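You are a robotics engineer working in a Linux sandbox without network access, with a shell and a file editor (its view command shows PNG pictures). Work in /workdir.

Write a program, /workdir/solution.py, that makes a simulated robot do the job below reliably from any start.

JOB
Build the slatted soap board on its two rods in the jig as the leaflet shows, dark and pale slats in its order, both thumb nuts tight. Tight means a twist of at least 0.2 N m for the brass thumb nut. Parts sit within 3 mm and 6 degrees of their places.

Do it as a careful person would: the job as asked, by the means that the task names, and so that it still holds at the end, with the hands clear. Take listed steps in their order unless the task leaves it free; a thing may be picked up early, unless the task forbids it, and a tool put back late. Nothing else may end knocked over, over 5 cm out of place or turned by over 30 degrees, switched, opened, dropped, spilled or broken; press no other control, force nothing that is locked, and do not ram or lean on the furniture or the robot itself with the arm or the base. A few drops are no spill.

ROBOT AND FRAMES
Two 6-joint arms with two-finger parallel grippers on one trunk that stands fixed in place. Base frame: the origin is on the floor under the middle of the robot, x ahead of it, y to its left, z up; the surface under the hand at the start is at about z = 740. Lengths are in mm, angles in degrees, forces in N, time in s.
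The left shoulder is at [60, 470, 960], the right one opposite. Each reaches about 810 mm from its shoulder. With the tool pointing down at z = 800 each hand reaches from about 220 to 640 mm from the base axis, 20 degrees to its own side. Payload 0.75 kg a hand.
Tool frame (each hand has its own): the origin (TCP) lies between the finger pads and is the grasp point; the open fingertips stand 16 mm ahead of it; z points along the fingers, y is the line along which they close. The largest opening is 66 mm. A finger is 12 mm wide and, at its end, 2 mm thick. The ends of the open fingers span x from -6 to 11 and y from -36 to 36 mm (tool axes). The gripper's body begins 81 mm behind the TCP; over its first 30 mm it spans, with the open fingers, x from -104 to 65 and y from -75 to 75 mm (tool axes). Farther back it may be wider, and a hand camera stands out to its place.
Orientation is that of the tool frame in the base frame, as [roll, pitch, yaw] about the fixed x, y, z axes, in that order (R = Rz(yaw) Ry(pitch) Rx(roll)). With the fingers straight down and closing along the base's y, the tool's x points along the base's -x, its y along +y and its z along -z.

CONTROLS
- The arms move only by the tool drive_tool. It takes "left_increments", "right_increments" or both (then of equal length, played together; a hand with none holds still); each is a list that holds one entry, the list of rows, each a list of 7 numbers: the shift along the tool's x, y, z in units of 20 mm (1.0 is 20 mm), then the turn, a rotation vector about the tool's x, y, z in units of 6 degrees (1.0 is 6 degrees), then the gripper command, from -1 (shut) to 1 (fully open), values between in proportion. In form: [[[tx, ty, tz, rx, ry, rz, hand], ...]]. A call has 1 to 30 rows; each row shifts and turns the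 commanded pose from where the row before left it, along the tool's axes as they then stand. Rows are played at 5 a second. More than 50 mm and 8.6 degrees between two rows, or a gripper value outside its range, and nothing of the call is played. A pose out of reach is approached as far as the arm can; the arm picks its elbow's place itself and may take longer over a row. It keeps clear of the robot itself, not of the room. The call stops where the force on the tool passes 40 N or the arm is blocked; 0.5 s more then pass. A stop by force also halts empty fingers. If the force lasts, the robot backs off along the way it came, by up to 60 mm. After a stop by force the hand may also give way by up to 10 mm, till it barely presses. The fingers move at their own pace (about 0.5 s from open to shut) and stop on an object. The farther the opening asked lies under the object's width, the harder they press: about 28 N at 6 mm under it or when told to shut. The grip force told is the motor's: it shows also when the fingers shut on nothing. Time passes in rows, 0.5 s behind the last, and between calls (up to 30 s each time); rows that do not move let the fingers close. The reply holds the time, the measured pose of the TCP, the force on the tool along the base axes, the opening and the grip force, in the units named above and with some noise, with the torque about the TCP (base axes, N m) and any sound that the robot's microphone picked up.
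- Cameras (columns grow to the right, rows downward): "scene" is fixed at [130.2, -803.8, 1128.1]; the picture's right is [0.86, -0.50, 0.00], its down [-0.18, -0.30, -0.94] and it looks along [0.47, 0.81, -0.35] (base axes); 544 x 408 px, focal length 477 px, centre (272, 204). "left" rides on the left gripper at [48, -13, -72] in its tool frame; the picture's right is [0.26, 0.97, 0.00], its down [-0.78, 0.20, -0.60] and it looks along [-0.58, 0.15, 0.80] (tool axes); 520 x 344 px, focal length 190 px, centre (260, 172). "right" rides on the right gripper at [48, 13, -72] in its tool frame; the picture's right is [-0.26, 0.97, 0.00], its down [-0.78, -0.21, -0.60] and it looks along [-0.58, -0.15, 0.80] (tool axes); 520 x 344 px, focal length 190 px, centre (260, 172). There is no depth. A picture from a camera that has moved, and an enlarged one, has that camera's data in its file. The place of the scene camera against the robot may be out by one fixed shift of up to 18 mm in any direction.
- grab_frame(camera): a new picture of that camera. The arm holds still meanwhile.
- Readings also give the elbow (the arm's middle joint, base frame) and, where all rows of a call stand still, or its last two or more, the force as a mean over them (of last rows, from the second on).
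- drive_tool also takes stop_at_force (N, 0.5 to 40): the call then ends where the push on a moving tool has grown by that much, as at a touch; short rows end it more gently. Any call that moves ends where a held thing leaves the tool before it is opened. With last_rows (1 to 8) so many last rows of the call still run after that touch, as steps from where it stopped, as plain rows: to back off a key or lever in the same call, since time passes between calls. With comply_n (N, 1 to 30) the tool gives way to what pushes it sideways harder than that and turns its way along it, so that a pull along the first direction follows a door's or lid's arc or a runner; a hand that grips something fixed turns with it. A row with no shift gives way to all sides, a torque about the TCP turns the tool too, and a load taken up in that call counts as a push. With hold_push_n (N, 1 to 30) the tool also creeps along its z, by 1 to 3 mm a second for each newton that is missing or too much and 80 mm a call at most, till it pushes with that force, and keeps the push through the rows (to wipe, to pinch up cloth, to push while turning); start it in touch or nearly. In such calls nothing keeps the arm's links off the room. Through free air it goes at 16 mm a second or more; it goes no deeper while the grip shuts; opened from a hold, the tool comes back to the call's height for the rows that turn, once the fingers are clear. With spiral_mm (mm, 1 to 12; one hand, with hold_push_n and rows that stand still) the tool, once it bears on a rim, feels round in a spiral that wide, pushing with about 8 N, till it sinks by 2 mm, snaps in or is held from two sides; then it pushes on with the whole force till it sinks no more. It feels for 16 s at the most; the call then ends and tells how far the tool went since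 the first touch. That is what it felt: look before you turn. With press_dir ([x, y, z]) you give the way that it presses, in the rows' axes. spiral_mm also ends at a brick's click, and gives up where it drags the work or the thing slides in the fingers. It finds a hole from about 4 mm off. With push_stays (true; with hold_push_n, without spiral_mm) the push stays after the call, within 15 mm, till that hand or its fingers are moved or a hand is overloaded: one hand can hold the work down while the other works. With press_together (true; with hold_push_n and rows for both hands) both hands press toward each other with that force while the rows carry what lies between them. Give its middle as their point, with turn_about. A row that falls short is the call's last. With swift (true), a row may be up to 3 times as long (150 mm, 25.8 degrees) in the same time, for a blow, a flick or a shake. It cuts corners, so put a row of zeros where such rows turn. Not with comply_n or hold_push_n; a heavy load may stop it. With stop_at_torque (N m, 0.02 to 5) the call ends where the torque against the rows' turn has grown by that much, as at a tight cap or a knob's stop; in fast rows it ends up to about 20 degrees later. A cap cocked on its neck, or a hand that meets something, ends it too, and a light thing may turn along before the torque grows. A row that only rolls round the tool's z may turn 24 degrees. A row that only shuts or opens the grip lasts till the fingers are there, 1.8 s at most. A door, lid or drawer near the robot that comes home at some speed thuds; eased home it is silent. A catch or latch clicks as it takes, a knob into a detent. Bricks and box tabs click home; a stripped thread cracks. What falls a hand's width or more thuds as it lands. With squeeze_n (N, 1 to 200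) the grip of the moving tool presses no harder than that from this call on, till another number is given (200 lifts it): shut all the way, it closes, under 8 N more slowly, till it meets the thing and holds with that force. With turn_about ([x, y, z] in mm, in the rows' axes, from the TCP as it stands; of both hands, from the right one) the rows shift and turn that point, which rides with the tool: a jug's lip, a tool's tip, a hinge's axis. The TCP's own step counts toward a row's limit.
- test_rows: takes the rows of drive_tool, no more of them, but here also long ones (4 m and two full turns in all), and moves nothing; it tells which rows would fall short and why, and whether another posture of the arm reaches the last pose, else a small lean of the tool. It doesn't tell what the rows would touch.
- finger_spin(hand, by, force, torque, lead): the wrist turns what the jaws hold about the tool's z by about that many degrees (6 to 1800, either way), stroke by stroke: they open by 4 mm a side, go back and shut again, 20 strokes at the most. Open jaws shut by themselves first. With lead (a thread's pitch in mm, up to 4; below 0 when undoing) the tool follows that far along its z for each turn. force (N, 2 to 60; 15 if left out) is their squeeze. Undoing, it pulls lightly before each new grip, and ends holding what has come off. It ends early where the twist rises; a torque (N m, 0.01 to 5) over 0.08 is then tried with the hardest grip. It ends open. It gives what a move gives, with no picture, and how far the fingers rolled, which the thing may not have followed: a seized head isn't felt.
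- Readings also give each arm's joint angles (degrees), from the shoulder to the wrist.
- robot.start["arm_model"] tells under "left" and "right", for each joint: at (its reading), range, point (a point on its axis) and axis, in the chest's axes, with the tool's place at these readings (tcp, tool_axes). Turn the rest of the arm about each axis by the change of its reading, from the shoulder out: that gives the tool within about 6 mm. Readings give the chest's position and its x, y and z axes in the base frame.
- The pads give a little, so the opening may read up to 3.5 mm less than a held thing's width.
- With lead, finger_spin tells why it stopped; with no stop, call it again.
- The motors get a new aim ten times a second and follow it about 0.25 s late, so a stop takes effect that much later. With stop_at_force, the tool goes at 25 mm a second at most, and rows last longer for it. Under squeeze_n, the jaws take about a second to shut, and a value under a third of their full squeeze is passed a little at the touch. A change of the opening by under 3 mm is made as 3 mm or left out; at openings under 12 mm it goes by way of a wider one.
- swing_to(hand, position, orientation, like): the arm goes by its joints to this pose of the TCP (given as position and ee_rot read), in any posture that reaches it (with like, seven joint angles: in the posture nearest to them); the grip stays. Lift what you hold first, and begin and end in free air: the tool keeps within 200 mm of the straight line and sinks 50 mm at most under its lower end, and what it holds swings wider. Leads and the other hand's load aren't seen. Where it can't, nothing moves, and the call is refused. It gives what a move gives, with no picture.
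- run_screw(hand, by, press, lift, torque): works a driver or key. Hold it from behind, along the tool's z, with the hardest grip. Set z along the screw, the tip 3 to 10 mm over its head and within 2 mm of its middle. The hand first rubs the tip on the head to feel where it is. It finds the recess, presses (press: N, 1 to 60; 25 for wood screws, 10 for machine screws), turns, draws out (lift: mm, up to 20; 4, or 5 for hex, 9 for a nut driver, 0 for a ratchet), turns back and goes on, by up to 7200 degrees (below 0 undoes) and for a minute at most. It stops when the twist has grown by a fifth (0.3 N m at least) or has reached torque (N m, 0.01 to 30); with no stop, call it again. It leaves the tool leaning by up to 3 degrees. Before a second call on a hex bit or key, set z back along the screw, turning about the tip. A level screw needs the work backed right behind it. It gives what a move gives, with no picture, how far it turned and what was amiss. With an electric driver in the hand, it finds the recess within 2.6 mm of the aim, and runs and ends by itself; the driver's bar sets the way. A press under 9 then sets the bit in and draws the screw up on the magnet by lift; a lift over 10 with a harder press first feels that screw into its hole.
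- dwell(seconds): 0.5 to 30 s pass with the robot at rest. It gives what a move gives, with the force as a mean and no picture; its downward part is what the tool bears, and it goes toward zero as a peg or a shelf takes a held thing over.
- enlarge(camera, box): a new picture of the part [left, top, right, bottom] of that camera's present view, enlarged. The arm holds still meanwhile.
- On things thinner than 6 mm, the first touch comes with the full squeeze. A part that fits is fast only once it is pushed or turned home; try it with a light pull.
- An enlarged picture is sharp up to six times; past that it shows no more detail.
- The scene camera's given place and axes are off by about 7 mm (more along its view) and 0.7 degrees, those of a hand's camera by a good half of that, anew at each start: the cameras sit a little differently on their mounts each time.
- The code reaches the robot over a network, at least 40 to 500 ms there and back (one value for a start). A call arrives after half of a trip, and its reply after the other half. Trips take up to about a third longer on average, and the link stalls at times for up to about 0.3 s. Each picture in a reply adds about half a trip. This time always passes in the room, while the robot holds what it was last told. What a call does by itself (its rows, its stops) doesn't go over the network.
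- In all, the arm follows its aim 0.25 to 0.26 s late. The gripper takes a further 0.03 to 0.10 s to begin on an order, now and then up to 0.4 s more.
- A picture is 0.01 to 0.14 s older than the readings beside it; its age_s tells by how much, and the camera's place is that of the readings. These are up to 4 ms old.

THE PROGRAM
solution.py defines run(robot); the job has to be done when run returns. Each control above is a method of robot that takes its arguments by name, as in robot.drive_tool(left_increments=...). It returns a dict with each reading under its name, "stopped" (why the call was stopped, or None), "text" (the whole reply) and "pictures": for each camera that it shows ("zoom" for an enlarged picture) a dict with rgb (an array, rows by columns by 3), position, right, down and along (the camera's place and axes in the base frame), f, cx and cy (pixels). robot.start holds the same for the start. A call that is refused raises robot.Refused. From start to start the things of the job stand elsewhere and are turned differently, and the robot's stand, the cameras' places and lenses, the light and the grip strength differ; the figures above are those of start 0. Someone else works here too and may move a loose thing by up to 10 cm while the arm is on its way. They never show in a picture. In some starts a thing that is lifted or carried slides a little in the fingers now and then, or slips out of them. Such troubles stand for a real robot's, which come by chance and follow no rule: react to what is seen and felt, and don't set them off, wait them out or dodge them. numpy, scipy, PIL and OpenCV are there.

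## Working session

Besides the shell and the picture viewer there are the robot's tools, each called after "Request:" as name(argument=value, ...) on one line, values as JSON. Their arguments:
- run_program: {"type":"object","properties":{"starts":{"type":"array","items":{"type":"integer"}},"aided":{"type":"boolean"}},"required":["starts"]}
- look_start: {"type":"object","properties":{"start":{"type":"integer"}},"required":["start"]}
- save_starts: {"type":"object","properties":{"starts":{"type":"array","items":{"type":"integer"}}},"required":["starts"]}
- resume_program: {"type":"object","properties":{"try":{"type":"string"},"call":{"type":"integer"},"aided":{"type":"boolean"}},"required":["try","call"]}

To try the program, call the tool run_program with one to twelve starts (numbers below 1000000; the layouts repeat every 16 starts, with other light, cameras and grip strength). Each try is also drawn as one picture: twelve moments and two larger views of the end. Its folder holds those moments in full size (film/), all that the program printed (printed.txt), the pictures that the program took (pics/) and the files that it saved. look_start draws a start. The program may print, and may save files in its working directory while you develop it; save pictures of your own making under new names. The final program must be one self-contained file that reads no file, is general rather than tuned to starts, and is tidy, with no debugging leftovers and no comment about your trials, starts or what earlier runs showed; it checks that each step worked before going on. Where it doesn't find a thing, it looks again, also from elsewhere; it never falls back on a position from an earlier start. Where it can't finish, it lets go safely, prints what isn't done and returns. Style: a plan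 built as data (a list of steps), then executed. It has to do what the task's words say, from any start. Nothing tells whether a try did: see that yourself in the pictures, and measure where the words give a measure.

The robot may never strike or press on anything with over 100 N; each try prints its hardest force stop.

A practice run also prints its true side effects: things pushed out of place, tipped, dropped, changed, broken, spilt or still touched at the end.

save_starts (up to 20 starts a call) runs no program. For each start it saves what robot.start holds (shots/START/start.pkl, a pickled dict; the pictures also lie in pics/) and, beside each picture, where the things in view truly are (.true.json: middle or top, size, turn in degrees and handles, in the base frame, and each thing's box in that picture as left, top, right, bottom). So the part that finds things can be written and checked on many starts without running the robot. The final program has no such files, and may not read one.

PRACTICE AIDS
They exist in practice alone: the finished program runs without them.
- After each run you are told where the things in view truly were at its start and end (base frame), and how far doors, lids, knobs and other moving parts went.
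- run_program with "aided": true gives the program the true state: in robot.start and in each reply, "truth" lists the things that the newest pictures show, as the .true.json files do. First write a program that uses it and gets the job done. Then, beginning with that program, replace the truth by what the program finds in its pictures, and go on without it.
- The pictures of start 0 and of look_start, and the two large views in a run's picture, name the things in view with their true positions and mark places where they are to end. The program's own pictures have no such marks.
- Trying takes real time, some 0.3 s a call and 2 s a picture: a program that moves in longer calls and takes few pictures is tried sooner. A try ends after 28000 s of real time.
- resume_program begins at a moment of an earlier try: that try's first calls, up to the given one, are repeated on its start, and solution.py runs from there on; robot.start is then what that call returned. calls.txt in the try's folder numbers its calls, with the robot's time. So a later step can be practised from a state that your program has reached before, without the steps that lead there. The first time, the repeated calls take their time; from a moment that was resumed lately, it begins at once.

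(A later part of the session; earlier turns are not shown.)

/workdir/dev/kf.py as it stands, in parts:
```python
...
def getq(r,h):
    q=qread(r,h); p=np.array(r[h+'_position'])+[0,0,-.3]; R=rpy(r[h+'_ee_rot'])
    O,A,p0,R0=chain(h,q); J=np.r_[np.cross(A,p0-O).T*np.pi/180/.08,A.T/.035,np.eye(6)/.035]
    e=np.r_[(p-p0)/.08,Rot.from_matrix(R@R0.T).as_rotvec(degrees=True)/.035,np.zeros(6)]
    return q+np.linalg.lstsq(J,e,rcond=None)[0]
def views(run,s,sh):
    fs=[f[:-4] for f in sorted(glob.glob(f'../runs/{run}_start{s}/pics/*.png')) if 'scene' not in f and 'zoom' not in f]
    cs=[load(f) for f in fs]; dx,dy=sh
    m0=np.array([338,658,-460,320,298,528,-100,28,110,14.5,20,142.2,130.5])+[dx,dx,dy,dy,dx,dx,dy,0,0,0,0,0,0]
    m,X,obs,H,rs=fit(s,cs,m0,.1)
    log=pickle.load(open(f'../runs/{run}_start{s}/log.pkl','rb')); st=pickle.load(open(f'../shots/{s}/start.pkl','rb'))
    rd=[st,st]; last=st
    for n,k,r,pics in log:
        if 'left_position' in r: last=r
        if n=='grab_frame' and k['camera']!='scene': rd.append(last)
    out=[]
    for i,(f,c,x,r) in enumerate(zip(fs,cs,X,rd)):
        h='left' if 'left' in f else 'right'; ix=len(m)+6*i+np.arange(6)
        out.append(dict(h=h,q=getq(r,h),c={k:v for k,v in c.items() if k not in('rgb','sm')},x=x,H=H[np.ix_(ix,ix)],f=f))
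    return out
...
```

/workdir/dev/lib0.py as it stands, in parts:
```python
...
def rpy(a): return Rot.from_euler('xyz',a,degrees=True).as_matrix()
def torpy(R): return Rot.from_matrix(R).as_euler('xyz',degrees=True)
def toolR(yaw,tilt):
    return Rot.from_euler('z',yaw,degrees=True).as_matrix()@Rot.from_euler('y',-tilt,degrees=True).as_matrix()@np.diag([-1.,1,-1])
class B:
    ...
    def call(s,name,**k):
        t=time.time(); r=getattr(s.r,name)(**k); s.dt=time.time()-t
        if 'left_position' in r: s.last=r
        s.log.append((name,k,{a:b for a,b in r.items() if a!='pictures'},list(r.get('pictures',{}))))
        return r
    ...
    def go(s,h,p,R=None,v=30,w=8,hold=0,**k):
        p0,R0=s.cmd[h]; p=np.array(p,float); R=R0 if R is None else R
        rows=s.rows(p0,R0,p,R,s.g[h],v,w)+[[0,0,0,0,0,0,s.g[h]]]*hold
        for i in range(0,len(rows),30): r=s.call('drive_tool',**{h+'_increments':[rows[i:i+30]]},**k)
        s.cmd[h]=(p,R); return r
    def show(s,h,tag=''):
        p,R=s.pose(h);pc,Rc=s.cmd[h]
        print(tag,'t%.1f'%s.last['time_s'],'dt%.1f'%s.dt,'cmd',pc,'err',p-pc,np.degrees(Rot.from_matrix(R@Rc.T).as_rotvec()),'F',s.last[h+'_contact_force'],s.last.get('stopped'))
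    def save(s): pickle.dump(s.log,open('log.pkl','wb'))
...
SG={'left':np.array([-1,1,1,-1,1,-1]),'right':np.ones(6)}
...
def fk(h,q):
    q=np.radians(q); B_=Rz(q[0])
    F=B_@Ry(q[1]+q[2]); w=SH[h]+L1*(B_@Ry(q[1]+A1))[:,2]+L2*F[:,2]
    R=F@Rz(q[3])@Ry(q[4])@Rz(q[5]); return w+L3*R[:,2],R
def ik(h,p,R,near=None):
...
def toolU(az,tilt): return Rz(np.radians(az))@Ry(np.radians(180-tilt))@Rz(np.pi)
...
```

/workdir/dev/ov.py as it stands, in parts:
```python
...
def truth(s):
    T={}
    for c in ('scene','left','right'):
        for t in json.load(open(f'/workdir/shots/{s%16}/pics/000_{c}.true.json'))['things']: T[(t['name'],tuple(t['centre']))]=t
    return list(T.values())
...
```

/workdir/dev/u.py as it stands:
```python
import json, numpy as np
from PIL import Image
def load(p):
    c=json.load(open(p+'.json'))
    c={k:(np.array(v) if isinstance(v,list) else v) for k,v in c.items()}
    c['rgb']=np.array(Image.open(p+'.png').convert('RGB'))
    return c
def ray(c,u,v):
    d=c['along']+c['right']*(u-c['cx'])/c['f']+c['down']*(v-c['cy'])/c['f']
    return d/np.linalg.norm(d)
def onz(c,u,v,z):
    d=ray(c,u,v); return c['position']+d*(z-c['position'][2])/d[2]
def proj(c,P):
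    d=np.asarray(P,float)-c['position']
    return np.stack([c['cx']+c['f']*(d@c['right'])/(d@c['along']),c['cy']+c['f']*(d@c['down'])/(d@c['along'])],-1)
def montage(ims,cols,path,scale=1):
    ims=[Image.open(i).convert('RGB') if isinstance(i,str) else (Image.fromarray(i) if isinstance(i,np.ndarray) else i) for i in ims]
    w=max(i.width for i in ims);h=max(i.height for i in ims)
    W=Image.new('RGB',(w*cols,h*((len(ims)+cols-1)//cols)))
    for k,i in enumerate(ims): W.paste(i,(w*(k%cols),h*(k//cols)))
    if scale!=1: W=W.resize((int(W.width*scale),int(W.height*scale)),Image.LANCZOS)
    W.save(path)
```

```bash
cd /workdir/dev; python3 -c "
from ov import *
np.set_printoptions(precision=1,suppress=True)
c=load('../shots/4/pics/000_scene'); k=1.5
for u,v in ((268,125),(235,560),(5,570)): print(onz(c,u/k,v/k,833))
c=load('../shots/9/pics/000_scene')
for u,v in ((1058-816,182),(1005-816,560)): print(onz(c,u/k,v/k,833))
print('leaflet')
for s,pts in ((4,((531,275),(665,418))),(8,((615,388),)),(0,((473,297),(630,408)))):
  c=load(f'../shots/{s}/pics/000_scene')
  for u,v in pts: print(s,onz(c,u/k,v/k,740))
c4=load('../shots/4/pics/000_scene');c0=load('../shots/0/pics/000_scene')
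def tri(a,b,off):
  A=np.c_[ray(c4,*np.array(a)/k),-ray(c0,*np.array(b)/k)]; t=np.linalg.lstsq(A,c0['position']+off-c4['position'],rcond=None)[0]; return c4['position']+t[0]*A[:,0]
print(tri((800,233),(776,163),np.array([-50,-50,0])))
sh={0:(0,0),1:(-50,0),2:(-50,50),3:(-50,50),4:(-50,-50),5:(-50,0),6:(50,50),7:(0,0),8:(50,0),9:(-50,50),10:(-50,100),11:(-50,100),12:(-50,50),13:(-50,50),14:(-50,100),15:(-50,50)}
for s in range(16):
  J=np.array([528,-100])+sh[s]
  print(s,J,[(int(t['centre'][0]-J[0]),int(t['centre'][1]-J[1])) for t in truth(s) if 'spacer' in t['name'] and abs(t['centre'][0]-J[0])<75 and abs(t['centre'][1]-J[1])<190])
"; cat > /tmp/x.py <<'EOF'
def swing(b,h,q):
    p,R=fk(h,q); j=(np.array(q)*SG[h]).tolist(); j.insert(2,0.)
    try: r=b.call('swing_to',hand=h,position=p.tolist(),orientation=torpy(R).tolist(),like=j)
    except b.r.Refused as e: print('refused',e); return
    b.cmd[h]=(p,R); return r
def grip(b,h,w,**k):
    b.g[h]=w/33-1
    return b.call('drive_tool',**{h+'_increments':[[[0,0,0,0,0,0,b.g[h]]]]},**k)
def zoom_at(b,cam,c,P,z=6):
    d=np.array(P)-c['position']; u=c['cx']+c['f']*d@c['right']/(d@c['along']); v=c['cy']+c['f']*d@c['down']/(d@c['along'])
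    H,W=c['rgb'].shape[:2]; w,h=W/z,H/z; u=np.clip(u,w/2,W-w/2); v=np.clip(v,h/2,H-h/2)
    return b.call('enlarge',camera=cam,box=[int(u-w/2),int(v-h/2),int(u+w/2),int(v+h/2)])
def expA(b):
    c=b.r.start['pictures']['scene']; P=np.array([400,-330,1020.]); d=P-c['position']; a=np.degrees(np.arctan2(d[1],d[0]))
    for yaw in (a,a-90,a-180):
        q=ik('right',P,toolR(yaw,0)); swing(b,'right',q); b.call('dwell',seconds=.5); zoom_at(b,'scene',c,P+[0,0,70],2.2)
    swing(b,'right',ik('right',np.array([420,-290,850.]),toolU(45,30)))
    for w in (66,45,24,0):
        grip(b,'right',w); b.call('grab_frame',camera='right'); b.call('enlarge',camera='right',box=[170,90,350,210])
def expB(b):
    q=ik('right',np.array([500,-170,990.]),toolU(55,36)); swing(b,'right',q); b.call('dwell',seconds=.5); b.call('grab_frame',camera='right')
    for j in range(6):
        for d in (3,0,-3,0):
            q1=q.copy(); q1[j]+=d*(1 if j<3 else 2); p,R=fk('right',q1); b.go('right',p,R,hold=1); b.call('grab_frame',camera='right')
def expC(b):
    R=toolU(0,32); tip=np.array([548-113,297,752.])
    swing(b,'left',ik('left',tip+[0,0,80]-16*R[:,2],toolU(-12,32)))
    b.go('left',tip+[0,0,60]-16*R[:,2],toolU(-5,32)); grip(b,'left',44); b.call('grab_frame',camera='left'); b.show('left')
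    b.go('left',tip+[0,0,4]-16*R[:,2],v=12); b.show('left'); b.call('grab_frame',camera='left')
    r=grip(b,'left',0); print(r['left_opening'],r['left_gripper_force']); b.call('grab_frame',camera='left')
    b.go('left',tip+[0,0,120]-16*R[:,2],v=20)
    for i in range(4):
        r=b.call('grab_frame',camera='scene'); b.show('left'); print([(t['centre'],t['yaw'],t['tilt']) for t in r['truth']['things'] if t['centre'][2]>770] if isinstance(r['truth'],dict) else [(t['centre'],t['yaw'],t['tilt']) for t in r['truth'] if t['centre'][2]>770])
        b.call('grab_frame',camera='left')
        if i==0: b.call('dwell',seconds=8)
        if i==1: swing(b,'left',ik('left',np.array([450,200,980.]),toolU(-70,32)))
        if i==2: b.call('dwell',seconds=8)
def run(robot):
    b=B(robot); k=round(robot.start['right_position'][0])
    try: {408:expA,409:expA,449:expB,415:expC}[k](b)
    finally: b.save()
EOF
cat lib0.py /tmp/x.py > ../solution.py
```

```text
[152.9 655.5 833. ]
[ 160.4 -571.9  833. ]
[ -65.2 -560.3  833. ]
[181.3 554.7 833. ]
[ 184.8 -478.7  833. ]
leaflet
4 [627.8 102.8 740. ]
4 [ 723.6 -301.5  740. ]
8 [ 790.1 -289.5  740. ]
0 [761.4  75.1 740. ]
0 [ 702.1 -314.8  740. ]
[ 825.7 -332.3 1040. ]
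0 [ 528 -100] [(38, -83)]
1 [ 478 -100] [(-47, -38), (40, -7)]
2 [478 -50] [(74, -48)]
3 [478 -50] [(-74, -119), (39, -171)]
4 [ 478 -150] [(41, 23)]
5 [ 478 -100] [(-62, -42)]
6 [578 -50] []
7 [ 528 -100] []
8 [ 578 -100] [(-54, -105), (71, 23), (-58, -17)]
9 [478 -50] [(-54, -90), (74, -129), (-42, -34), (54, 53)]
10 [478   0] [(45, 4), (3, -155), (63, 88), (58, -90), (-39, 26)]
11 [478   0] [(-45, 21), (42, -71), (-47, -113), (-13, -168)]
12 [478 -50] [(-43, -4), (49, -183)]
13 [478 -50] [(-46, -89), (-68, 22), (-59, -153), (-9, -174)]
14 [478   0] [(-41, 19)]
15 [478 -50] [(-29, -156), (-60, -83), (61, -175)]
```

Request:
run_program(starts=[9,0,6], aided=true)

```text
start 9: the program ran to its end; ended at 26 s after 22 calls; force stops 0; side effects: none; picture: runs/006_start9/film.png
truly, at the start (base frame, mm): slat spacer middle [424.0, -140.0, 753.0], turned 146.0 degrees; slat spacer middle [614.0, -130.0, 750.0], turned 46.0 degrees; pale ash slat middle [448.0, 243.0, 757.0], turned 0.0 degrees; slat spacer middle [598.0, -374.0, 753.0], turned -74.0 degrees; slat spacer middle [552.0, -179.0, 753.0], turned 119.0 degrees; dark teak slat middle [432.0, 126.0, 757.0], turned 7.0 degrees; slat spacer middle [534.0, -348.0, 753.0], turned -118.0 degrees; slat spacer middle [574.0, -415.0, 750.0], turned 3.0 degrees; dark teak slat middle [448.0, 351.0, 757.0], turned 0.0 degrees; slat spacer middle [436.0, -84.0, 753.0], turned 126.0 degrees; slat spacer middle [532.0, 3.0, 753.0], turned -177.0 degrees; pale ash slat middle [448.0, 297.0, 757.0], turned 0.0 degrees; slat spacer middle [334.0, -222.0, 753.0], turned -2.0 degrees; slat spacer middle [370.0, -199.0, 753.0], turned 171.0 degrees; dark teak slat middle [448.0, 189.0, 757.0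], turned 0.0 degrees; steel hanging handle middle [358.0, -50.0, 763.0], turned -90.0 degrees
truly, at the end (base frame, mm): slat spacer middle [424.0, -140.0, 753.0], turned 146.0 degrees; slat spacer middle [614.0, -130.0, 750.0], turned 46.0 degrees; pale ash slat middle [448.0, 243.0, 757.0], turned 0.0 degrees; slat spacer middle [598.0, -374.0, 753.0], turned -74.0 degrees; slat spacer middle [552.0, -179.0, 753.0], turned 119.0 degrees; dark teak slat middle [432.0, 126.0, 757.0], turned 7.0 degrees; slat spacer middle [534.0, -348.0, 753.0], turned -118.0 degrees; slat spacer middle [574.0, -415.0, 750.0], turned 3.0 degrees; dark teak slat middle [448.0, 351.0, 757.0], turned 0.0 degrees; slat spacer middle [436.0, -84.0, 753.0], turned 126.0 degrees; slat spacer middle [532.0, 3.0, 753.0], turned -177.0 degrees; pale ash slat middle [448.0, 297.0, 757.0], turned 0.0 degrees; slat spacer middle [334.0, -222.0, 753.0], turned -2.0 degrees; slat spacer middle [370.0, -199.0, 753.0], turned 171.0 degrees; dark teak slat middle [448.0, 189.0, 757.0], turned 0.0 degrees; steel hanging handle middle [358.0, -50.0, 763.0], turned -90.0 degrees

start 0: the program ran to its end; ended at 37 s after 51 calls; force stops 0; side effects: none; picture: runs/006_start0/film.png
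truly, at the start (base frame, mm): slat spacer middle [566.0, -183.0, 753.0], turned -103.0 degrees; slat spacer middle [631.0, -432.0, 753.0], turned -103.0 degrees; pale ash slat middle [498.0, 193.0, 757.0], turned 0.0 degrees; slat spacer middle [414.0, -408.0, 753.0], turned 113.0 degrees; slat spacer middle [647.0, -240.0, 753.0], turned -4.0 degrees; dark teak slat middle [498.0, 85.0, 757.0], turned 0.0 degrees; slat spacer middle [329.0, -202.0, 749.0], turned 120.0 degrees; slat spacer middle [651.0, -345.0, 753.0], turned 11.0 degrees; dark teak slat middle [571.0, 348.0, 749.0], turned 1.0 degrees; slat spacer middle [501.0, -290.0, 753.0], turned -94.0 degrees; slat spacer middle [540.0, -399.0, 753.0], turned -97.0 degrees; pale ash slat middle [498.0, 247.0, 757.0], turned 0.0 degrees; slat spacer middle [577.0, -373.0, 753.0], turned 122.0 degrees; slat spacer middle [628.0, -128.0, 753.0], turned -8.0 degrees; dark teak slat middle [498.0, 139.0, 757.0], turned 0.0 degrees; steel hanging handle middle [421.0, -127.0, 763.0], turned 114.0 degrees
truly, at the end (base frame, mm): slat spacer middle [566.0, -183.0, 753.0], turned -103.0 degrees; slat spacer middle [631.0, -432.0, 753.0], turned -103.0 degrees; pale ash slat middle [498.0, 193.0, 757.0], turned 0.0 degrees; slat spacer middle [414.0, -408.0, 753.0], turned 113.0 degrees; slat spacer middle [647.0, -240.0, 753.0], turned -4.0 degrees; dark teak slat middle [498.0, 85.0, 757.0], turned 0.0 degrees; slat spacer middle [329.0, -202.0, 749.0], turned 120.0 degrees; slat spacer middle [651.0, -345.0, 753.0], turned 11.0 degrees; dark teak slat middle [571.0, 348.0, 749.0], turned 1.0 degrees; slat spacer middle [501.0, -290.0, 753.0], turned -94.0 degrees; slat spacer middle [540.0, -399.0,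 753.0], turned -97.0 degrees; pale ash slat middle [498.0, 247.0, 757.0], turned 0.0 degrees; slat spacer middle [577.0, -373.0, 753.0], turned 122.0 degrees; slat spacer middle [628.0, -128.0, 753.0], turned -8.0 degrees; dark teak slat middle [498.0, 139.0, 757.0], turned 0.0 degrees; steel hanging handle middle [421.0, -127.0, 763.0], turned 114.0 degrees

start 6: the program ran to its end; ended at 29 s after 20 calls; force stops 0; side effects: db slat is still touched; picture: runs/006_start6/film.png
truly, at the start (base frame, mm): slat spacer middle [504.0, -247.0, 753.0], turned -162.0 degrees; slat spacer middle [706.0, -269.0, 753.0], turned -6.0 degrees; pale ash slat middle [548.0, 243.0, 757.0], turned 0.0 degrees; slat spacer middle [649.0, -404.0, 753.0], turned 151.0 degrees; dark teak slat middle [548.0, 135.0, 757.0], turned 0.0 degrees; slat spacer middle [716.0, -401.0, 749.0], turned 47.0 degrees; slat spacer middle [651.0, -321.0, 753.0], turned -120.0 degrees; dark teak slat middle [548.0, 351.0, 757.0], turned 0.0 degrees; slat spacer middle [542.0, -317.0, 753.0], turned 115.0 degrees; pale ash slat middle [548.0, 297.0, 757.0], turned 0.0 degrees; slat spacer middle [613.0, -336.0, 753.0], turned -17.0 degrees; slat spacer middle [657.0, -234.0, 753.0], turned -58.0 degrees; dark teak slat middle [548.0, 189.0, 757.0], turned 0.0 degrees; steel hanging handle middle [458.0, -50.0, 763.0], turned -90.0 degrees; brass thumb nut middle [390.0, -217.0, 755.0], turned -131.0 degrees; brass thumb nut middle [396.0, -319.0, 755.0], turned 104.0 degrees
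truly, at the end (base frame, mm): slat spacer middle [504.0, -247.0, 753.0], turned -162.0 degrees; slat spacer middle [706.0, -269.0, 753.0], turned -6.0 degrees; pale ash slat middle [548.0, 242.0, 757.0], turned -1.0 degrees; slat spacer middle [649.0, -404.0, 753.0], turned 151.0 degrees; dark teak slat middle [548.0, 135.0, 757.0], turned 0.0 degrees; slat spacer middle [716.0, -401.0, 749.0], turned 47.0 degrees; slat spacer middle [651.0, -321.0, 753.0], turned -120.0 degrees; dark teak slat middle [548.0, 351.0, 757.0], turned 0.0 degrees; slat spacer middle [542.0, -317.0, 753.0], turned 116.0 degrees; pale ash slat middle [548.0, 282.0, 870.0], turned -6.0 degrees; slat spacer middle [613.0, -336.0, 753.0], turned -17.0 degrees; slat spacer middle [657.0, -234.0, 753.0], turned -58.0 degrees; dark teak slat middle [548.0, 189.0, 757.0], turned 0.0 degrees; steel hanging handle middle [458.0, -50.0, 763.0], turned -90.0 degrees; brass thumb nut middle [390.0, -217.0, 755.0], turned -131.0 degrees; brass thumb nut middle [396.0, -319.0, 755.0], turned 104.0 degrees
 t5.0 dt1.5 cmd [426.52 297.   825.57] err [-2.82  2.2  -3.57] [0.31 0.58 0.16] F [-0.9, -0.4, 3.5] None
 t6.9 dt5.8 cmd [426.52 297.   769.57] err [-2.42  1.3  -2.77] [ 0.05  0.6  -0.  ] F [-1.8, 1.3, 4.5] None
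23.2 22.8
 t10.2 dt1.1 cmd [426.52 297.   885.57] err [ -6.52   4.5  -14.77] [1.27 1.69 0.17] F [1.5, 0.6, -8.9] None
[([546.0, 284.0, 864.0], -6.0, 1)]
 t19.2 dt0.7 cmd [426.52 297.   885.57] err [ -5.42   3.3  -12.57] [1.   1.52 0.22] F [1.2, -1.1, -6.6] None
[([548.0, 283.0, 867.0], -6.0, 1)]
refused it found no way there; nothing moved
 t19.2 dt0.6 cmd [426.52 297.   885.57] err [ -5.42   3.3  -12.57] [1.   1.52 0.22] F [1.2, -1.1, -6.6] None
[([548.0, 283.0, 868.0], -6.0, 1)]
 t28.8 dt0.8 cmd [426.52 297.   885.57] err [ -4.72   3.1  -10.77] [0.89 1.33 0.27] F [2.6, -0.4, -4.7] None
[([548.0, 282.0, 869.0], -6.0, 1)]
```

```bash
cd /workdir/dev; python3 -c "
from u import *
import glob
a=sorted(glob.glob('../runs/006_start9/pics/*.png'))[3:]
b=sorted(glob.glob('../runs/006_start6/pics/*.png'))[3:]
print(a,b)
montage(a[:3]+[a[3],a[4],a[8]]+[b[0],b[2],b[4]],3,'/tmp/a.png')"
```

```text
['../runs/006_start9/pics/003_zoom.png', '../runs/006_start9/pics/007_zoom.png', '../runs/006_start9/pics/011_zoom.png', '../runs/006_start9/pics/014_right.png', '../runs/006_start9/pics/015_zoom.png', '../runs/006_start9/pics/018_right.png', '../runs/006_start9/pics/019_zoom.png', '../runs/006_start9/pics/021_right.png', '../runs/006_start9/pics/022_zoom.png', '../runs/006_start9/pics/025_right.png', '../runs/006_start9/pics/026_zoom.png'] ['../runs/006_start6/pics/004_left.png', '../runs/006_start6/pics/007_left.png', '../runs/006_start6/pics/009_left.png', '../runs/006_start6/pics/012_scene.png', '../runs/006_start6/pics/013_left.png', '../runs/006_start6/pics/016_scene.png', '../runs/006_start6/pics/017_left.png', '../runs/006_start6/pics/019_scene.png', '../runs/006_start6/pics/020_left.png', '../runs/006_start6/pics/023_scene.png', '../runs/006_start6/pics/024_left.png']
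```

View /tmp/a.png

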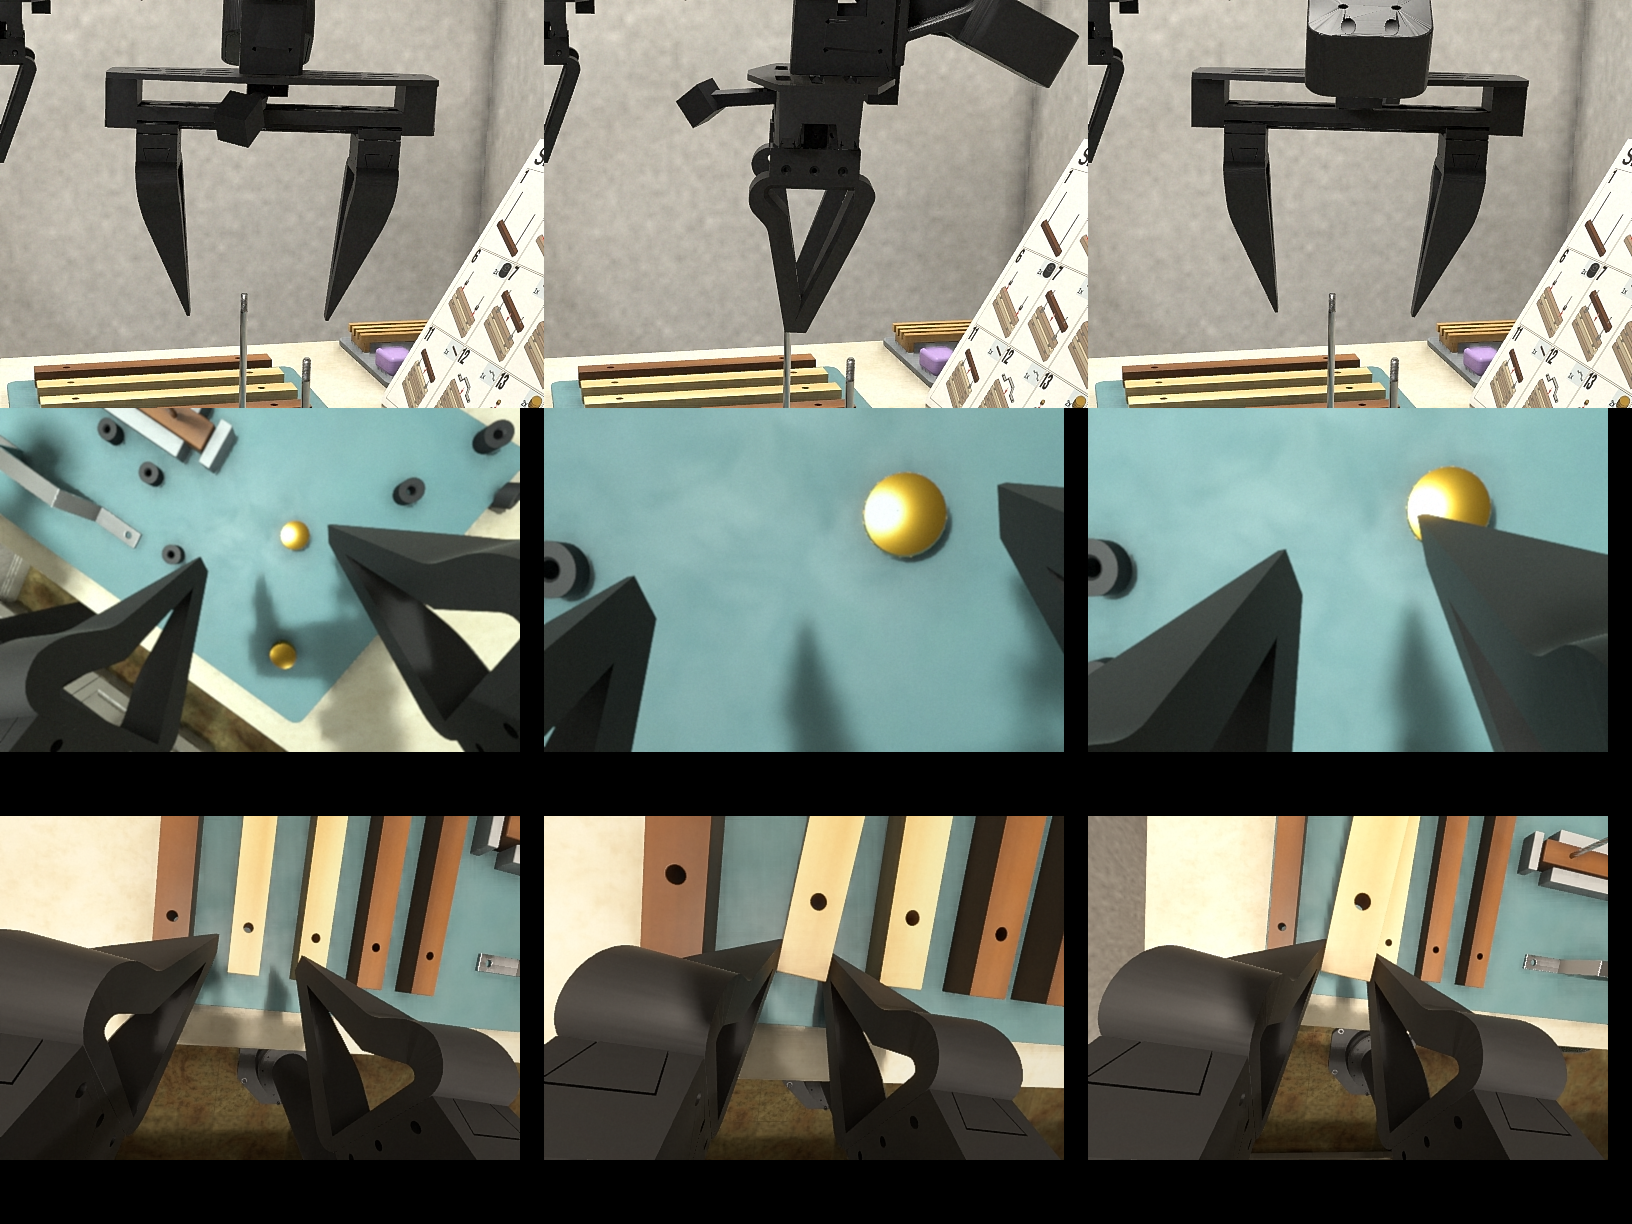

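```bash
cd /workdir/dev; cat > g.py <<'EOF'
from kf import *
log=pickle.load(open('../runs/006_start9/log.pkl','rb'))
rd=[r for n,k,r,p in log if n=='dwell']
ims=[]
for f,r,ax,off in (('007',rd[1],0,0),('003',rd[0],1,0)):
    c=load(f'../runs/006_start9/pics/{f}_zoom'); p=np.array(r['right_position']);R=rpy(r['right_ee_rot']); s=3.5
    a=np.arange(-125,85,1/s) if ax==0 else np.arange(-100,100,1/s); z=np.arange(-150,35,1/s); Z,A=np.meshgrid(z,a,indexing='ij')
    P=p+A[...,None]*R[:,ax]+Z[...,None]*R[:,2]; uv=(proj(c,P)-.5).astype(np.float32)
    im=cv2.remap(c['rgb'],uv[...,0],uv[...,1],cv2.INTER_CUBIC); im=(255*(im/255.)**.6).astype(np.uint8)
    for v in range(-140,40,20):
        im[int((v+150)*s),::3]=(255,0,0); cv2.putText(im,str(v),(0,int((v+150)*s)),0,.4,(255,255,0))
    for v in range(-120,100,20):
        i=int((v-a[0])*s)
        if 0<=i<im.shape[1]: im[::3,i]=(255,0,0); cv2.putText(im,str(v),(i,10),0,.4,(255,255,0))
    ims.append(im)
montage(ims,2,'/tmp/a.png')
# backlash test
V=[v for v in views('006',0,(0,0))][2:]
log=pickle.load(open('../runs/006_start0/log.pkl','rb'))
for i,v in enumerate(V):
    c=v['c']; p0,R0=fk('right',v['q']); tip=p0+12*R0[:,2]
    e=v['x'][:3]+np.cross(np.radians(v['x'][3:]),tip-c['position'])
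    print((i-1)//4,v['q'],'tip err',e,'rot',v['x'][3:])
EOF
python3 g.py
```

```text
-1 [ 28.64  15.47  90.86  22.4   43.54 141.14] tip err [ 4.71 -2.74 -0.13] rot [ 1.51  3.08 -3.39]
0 [ 31.74  15.69  90.83  22.28  43.51 141.52] tip err [ 4.57 -2.67 -0.35] rot [ 1.28  3.16 -3.39]
0 [ 28.57  15.69  91.04  22.4   43.11 141.23] tip err [ 4.59 -2.77 -0.34] rot [ 1.51  3.09 -3.39]
0 [ 25.52  15.65  91.12  22.22  43.55 141.32] tip err [ 4.45 -2.99  0.06] rot [ 1.72  3.   -3.42]
0 [ 28.8   15.71  91.05  22.2   43.24 141.55] tip err [ 4.66 -2.79 -0.43] rot [ 1.48  3.1  -3.4 ]
1 [ 28.8   18.22  91.19  22.22  43.09 141.32] tip err [ 4.73 -2.73 -0.24] rot [ 1.39  3.07 -3.52]
1 [ 28.66  16.93  91.2   22.39  43.37 141.13] tip err [ 4.78 -2.83 -0.11] rot [ 1.45  3.08 -3.44]
1 [ 28.63  13.87  91.11  22.2   43.54 141.5 ] tip err [ 4.5  -2.8  -0.32] rot [ 1.58  3.1  -3.32]
1 [ 28.42  15.49  91.15  22.42  43.62 141.13] tip err [ 4.44 -2.94 -0.09] rot [ 1.5   3.08 -3.41]
2 [ 28.4   15.5   93.95  22.52  43.52 141.01] tip err [ 4.55 -2.45 -0.1 ] rot [ 1.38  3.04 -3.54]
2 [ 28.41  15.5   91.32  22.13  43.53 141.16] tip err [ 4.49 -2.77 -0.11] rot [ 1.53  3.08 -3.41]
2 [ 28.39  15.49  88.4   22.39  43.71 141.12] tip err [ 4.54 -2.71 -0.01] rot [ 1.62  3.13 -3.26]
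2 [ 28.5   15.58  90.81  22.32  43.7  141.23] tip err [ 4.41 -2.79 -0.24] rot [ 1.52  3.1  -3.39]
3 [ 28.49  15.57  91.18  27.97  43.42 141.2 ] tip err [ 4.65 -2.75 -0.24] rot [ 1.46  3.27 -3.23]
3 [ 28.55  15.58  91.26  22.19  43.01 141.42] tip err [ 4.53 -2.89 -0.14] rot [ 1.51  3.11 -3.39]
3 [ 28.58  15.6   91.28  16.89  43.11 141.18] tip err [ 4.5  -2.69 -0.38] rot [ 1.57  2.89 -3.55]
3 [ 28.59  15.6   91.33  22.31  43.04 141.2 ] tip err [ 4.71 -2.77 -0.15] rot [ 1.52  3.09 -3.39]
4 [ 28.55  15.62  91.33  22.39  49.29 141.11] tip err [ 4.41 -2.31 -0.06] rot [ 1.18  3.03 -3.52]
4 [ 28.58  15.61  91.32  22.3   43.54 141.2 ] tip err [ 4.76 -2.84 -0.23] rot [ 1.5   3.09 -3.41]
4 [ 28.57  15.65  91.3   22.38  37.48 141.19] tip err [ 4.93 -3.58 -0.39] rot [ 1.83  3.13 -3.29]
4 [ 28.59  15.66  91.3   22.09  43.3  141.51] tip err [ 4.63 -2.65 -0.22] rot [ 1.48  3.08 -3.42]
5 [ 28.6   15.7   91.24  22.41  43.34 146.8 ] tip err [ 4.63 -3.2  -0.43] rot [ 1.49  3.13 -3.41]
5 [ 28.57  15.71  91.23  22.29  43.22 141.38] tip err [ 4.42 -2.72 -0.23] rot [ 1.51  3.1  -3.41]
5 [ 28.59  15.7   91.24  22.39  43.44 135.58] tip err [ 4.52 -2.35  0.03] rot [ 1.48  3.07 -3.4 ]
5 [ 28.6   15.7   91.23  22.01  43.43 141.6 ] tip err [ 4.67 -2.69 -0.3 ] rot [ 1.48  3.08 -3.41]
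```

View /tmp/a.png

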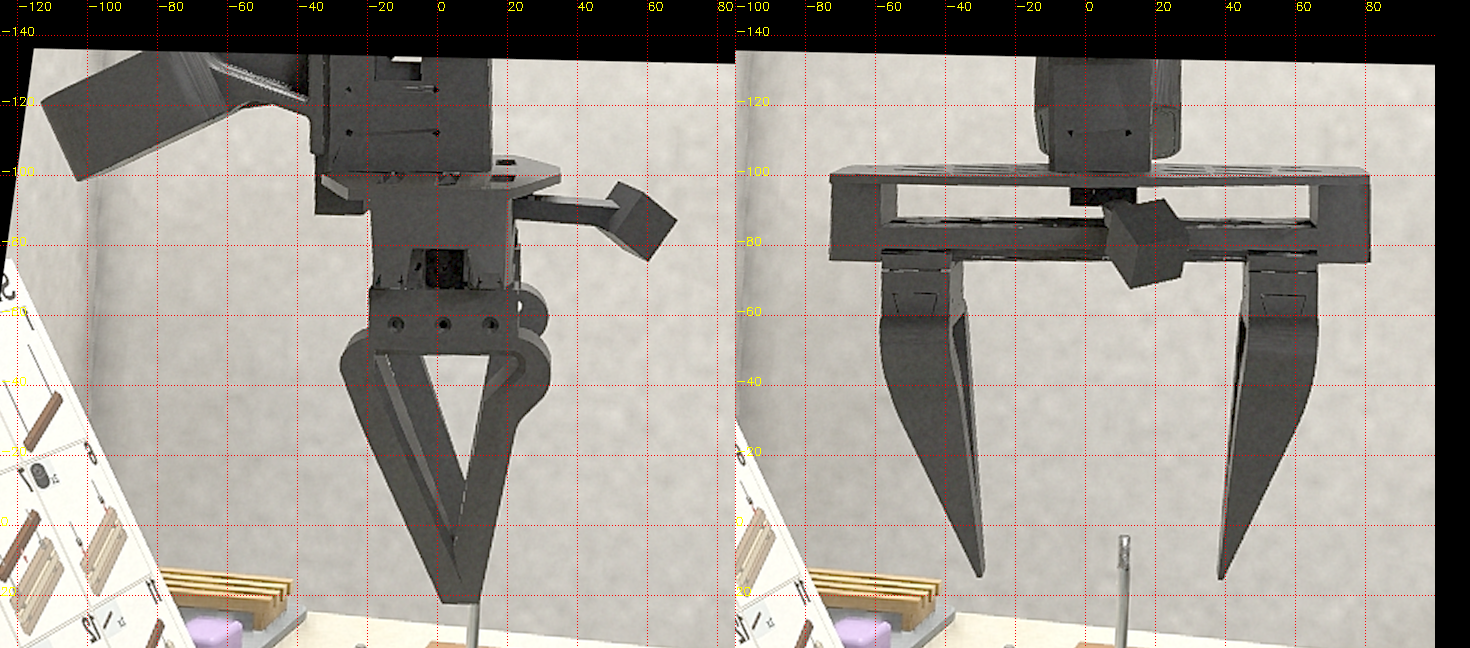

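```bash
cd /workdir/dev; cat > g.py <<'EOF'
from kf import *
def replay(run,s,h):
    log=pickle.load(open(f'../runs/{run}_start{s}/log.pkl','rb')); st=pickle.load(open(f'../shots/{s}/start.pkl','rb'))
    p=np.array(st[h+'_position']);R=rpy(st[h+'_ee_rot']); out=[]
    for n,k,r,_ in log:
        if n=='swing_to' and k['hand']==h: p=np.array(k['position']);R=rpy(k['orientation'])
        if n=='drive_tool' and h+'_increments' in k:
            for w in k[h+'_increments'][0]: p=p+R@np.array(w[:3])*20; R=R@Rot.from_rotvec(np.array(w[3:6])*6,degrees=True).as_matrix()
        if 'left_position' in r: out.append((n,r['time_s'],ik(h,p-[0,0,.3],R),getq(r,h)))
    return out
o=replay('004',4,'right'); q0=o[0][2]
for n,t,qc,q in o: print('%.1f'%t,(qc-q0)[[0,1,2,4]],(q-q0)[[0,1,2,4]],(q-qc))
EOF
python3 g.py
```

```text
1.6 [0. 0. 0. 0.] [-0.23 -0.47  0.62  0.29] [-0.23 -0.47  0.62  0.03  0.29 -0.24]
2.5 [0. 0. 0. 0.] [-0.22 -0.41  0.53  0.29] [-0.22 -0.41  0.53  0.03  0.29 -0.24]
3.3 [0. 0. 0. 0.] [-0.2  -0.41  0.57  0.29] [-0.2  -0.41  0.57  0.04  0.29 -0.23]
4.1 [-0.05  0.17 -0.25  0.08] [-0.24 -0.1   0.2   0.28] [-0.19 -0.27  0.45  0.04  0.21 -0.25]
5.0 [-0.09  0.34 -0.49  0.15] [-0.22  0.09 -0.23  0.29] [-0.13 -0.25  0.26  0.04  0.13 -0.2 ]
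5.8 [-0.14  0.51 -0.74  0.23] [-0.23  0.12 -0.26  0.29] [-0.09 -0.39  0.48  0.04  0.06 -0.15]
6.7 [-0.19  0.68 -0.99  0.31] [-0.24  0.43 -0.66  0.3 ] [-0.06 -0.26  0.33  0.09 -0.01 -0.12]
7.5 [-0.23  0.85 -1.24  0.39] [-0.26  0.52 -0.69  0.29] [-0.02 -0.34  0.55  0.08 -0.09 -0.08]
8.4 [-0.28  1.02 -1.49  0.46] [-0.22  0.68 -1.02  0.49] [ 0.05 -0.34  0.47  0.07  0.02 -0.07]
9.2 [-0.23  0.85 -1.24  0.39] [-0.22  0.7  -1.03  0.47] [ 0.01 -0.15  0.21  0.08  0.09 -0.11]
10.1 [-0.19  0.68 -0.99  0.31] [-0.22  0.71 -1.04  0.47] [-0.04  0.03 -0.05  0.08  0.16 -0.16]
10.9 [-0.14  0.51 -0.74  0.23] [-0.22  0.71 -1.04  0.47] [-0.08  0.2  -0.3   0.08  0.24 -0.21]
11.8 [-0.09  0.34 -0.49  0.15] [-0.21  0.71 -1.01  0.47] [-0.12  0.37 -0.52  0.08  0.31 -0.25]
12.6 [-0.05  0.17 -0.25  0.08] [-0.24  0.68 -0.78  0.39] [-0.19  0.51 -0.54  0.1   0.31 -0.31]
13.5 [0. 0. 0. 0.] [-0.22  0.68 -0.59  0.26] [-0.22  0.68 -0.59  0.06  0.26 -0.34]
14.3 [ 0.13  0.06 -0.09  0.03] [-0.09  0.66 -0.6   0.27] [-0.22  0.6  -0.51  0.05  0.25 -0.36]
15.2 [ 0.26  0.12 -0.18  0.05] [ 0.07  0.68 -0.57  0.26] [-0.19  0.56 -0.39  0.06  0.2  -0.31]
16.0 [ 0.39  0.18 -0.27  0.08] [ 0.15  0.66 -0.57  0.27] [-0.24  0.48 -0.3   0.07  0.19 -0.4 ]
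16.9 [ 0.52  0.25 -0.36  0.11] [ 0.45  0.67 -0.56  0.27] [-0.07  0.42 -0.2   0.07  0.15 -0.23]
17.7 [ 0.65  0.31 -0.45  0.14] [ 0.66  0.66 -0.53  0.27] [ 0.01  0.35 -0.08  0.08  0.13 -0.15]
18.5 [ 0.78  0.37 -0.54  0.17] [ 0.68  0.66 -0.53  0.27] [-0.1   0.29  0.01  0.07  0.1  -0.22]
19.4 [ 0.65  0.31 -0.45  0.14] [ 0.68  0.66 -0.54  0.27] [ 0.03  0.34 -0.09  0.07  0.13 -0.09]
20.2 [ 0.52  0.25 -0.36  0.11] [ 0.67  0.65 -0.53  0.26] [ 0.15  0.4  -0.18  0.1   0.15  0.03]
21.1 [ 0.39  0.18 -0.27  0.08] [ 0.64  0.65 -0.54  0.26] [ 0.25  0.47 -0.27  0.09  0.18  0.04]
21.9 [ 0.26  0.12 -0.18  0.05] [ 0.42  0.63 -0.57  0.28] [ 0.16  0.51 -0.4   0.1   0.22  0.01]
22.8 [ 0.13  0.06 -0.09  0.03] [ 0.29  0.64 -0.53  0.21] [ 0.16  0.58 -0.44  0.09  0.19  0.03]
23.6 [0. 0. 0. 0.] [ 0.02  0.64 -0.51  0.17] [ 0.02  0.64 -0.51  0.1   0.17 -0.13]
24.5 [ 0.   -0.06 -0.12  0.18] [ 0.02  0.64 -0.49  0.17] [ 0.02  0.7  -0.37  0.1  -0.   -0.13]
25.3 [ 0.   -0.11 -0.24  0.35] [ 0.02  0.63 -0.48  0.18] [ 0.02  0.74 -0.24  0.1  -0.17 -0.13]
26.1 [ 0.   -0.16 -0.36  0.53] [ 0.04  0.59 -0.44  0.29] [ 0.04  0.75 -0.08  0.08 -0.23 -0.12]
27.0 [ 0.   -0.22 -0.48  0.7 ] [ 0.03  0.59 -0.46  0.48] [ 0.03  0.81  0.02  0.11 -0.22 -0.13]
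27.8 [ 0.   -0.27 -0.61  0.88] [-0.02  0.57 -0.46  0.71] [-0.02  0.84  0.15  0.12 -0.16 -0.2 ]
28.7 [ 0.   -0.32 -0.73  1.05] [-0.03  0.55 -0.48  0.88] [-0.03  0.88  0.25  0.13 -0.18 -0.21]
29.6 [ 0.   -0.27 -0.61  0.88] [-0.02  0.56 -0.54  0.91] [-0.02  0.84  0.07  0.13  0.03 -0.2 ]
30.4 [ 0.   -0.22 -0.48  0.7 ] [-0.02  0.54 -0.54  0.89] [-0.02  0.76 -0.06  0.12  0.18 -0.2 ]
31.3 [ 0.   -0.16 -0.36  0.53] [-0.02  0.53 -0.55  0.89] [-0.02  0.69 -0.19  0.12  0.37 -0.2 ]
32.1 [ 0.   -0.11 -0.24  0.35] [-0.04  0.53 -0.56  0.73] [-0.04  0.64 -0.32  0.14  0.37 -0.22]
33.0 [ 0.   -0.06 -0.12  0.18] [-0.01  0.53 -0.55  0.49] [-0.01  0.58 -0.43  0.1   0.32 -0.19]
33.8 [0. 0. 0. 0.] [-0.02  0.5  -0.44  0.27] [-0.02  0.5  -0.44  0.13  0.27 -0.2 ]
39.4 [0. 0. 0. 0.] [-0.02  0.46 -0.28  0.15] [-0.02  0.46 -0.28  0.13  0.15 -0.2 ]
```

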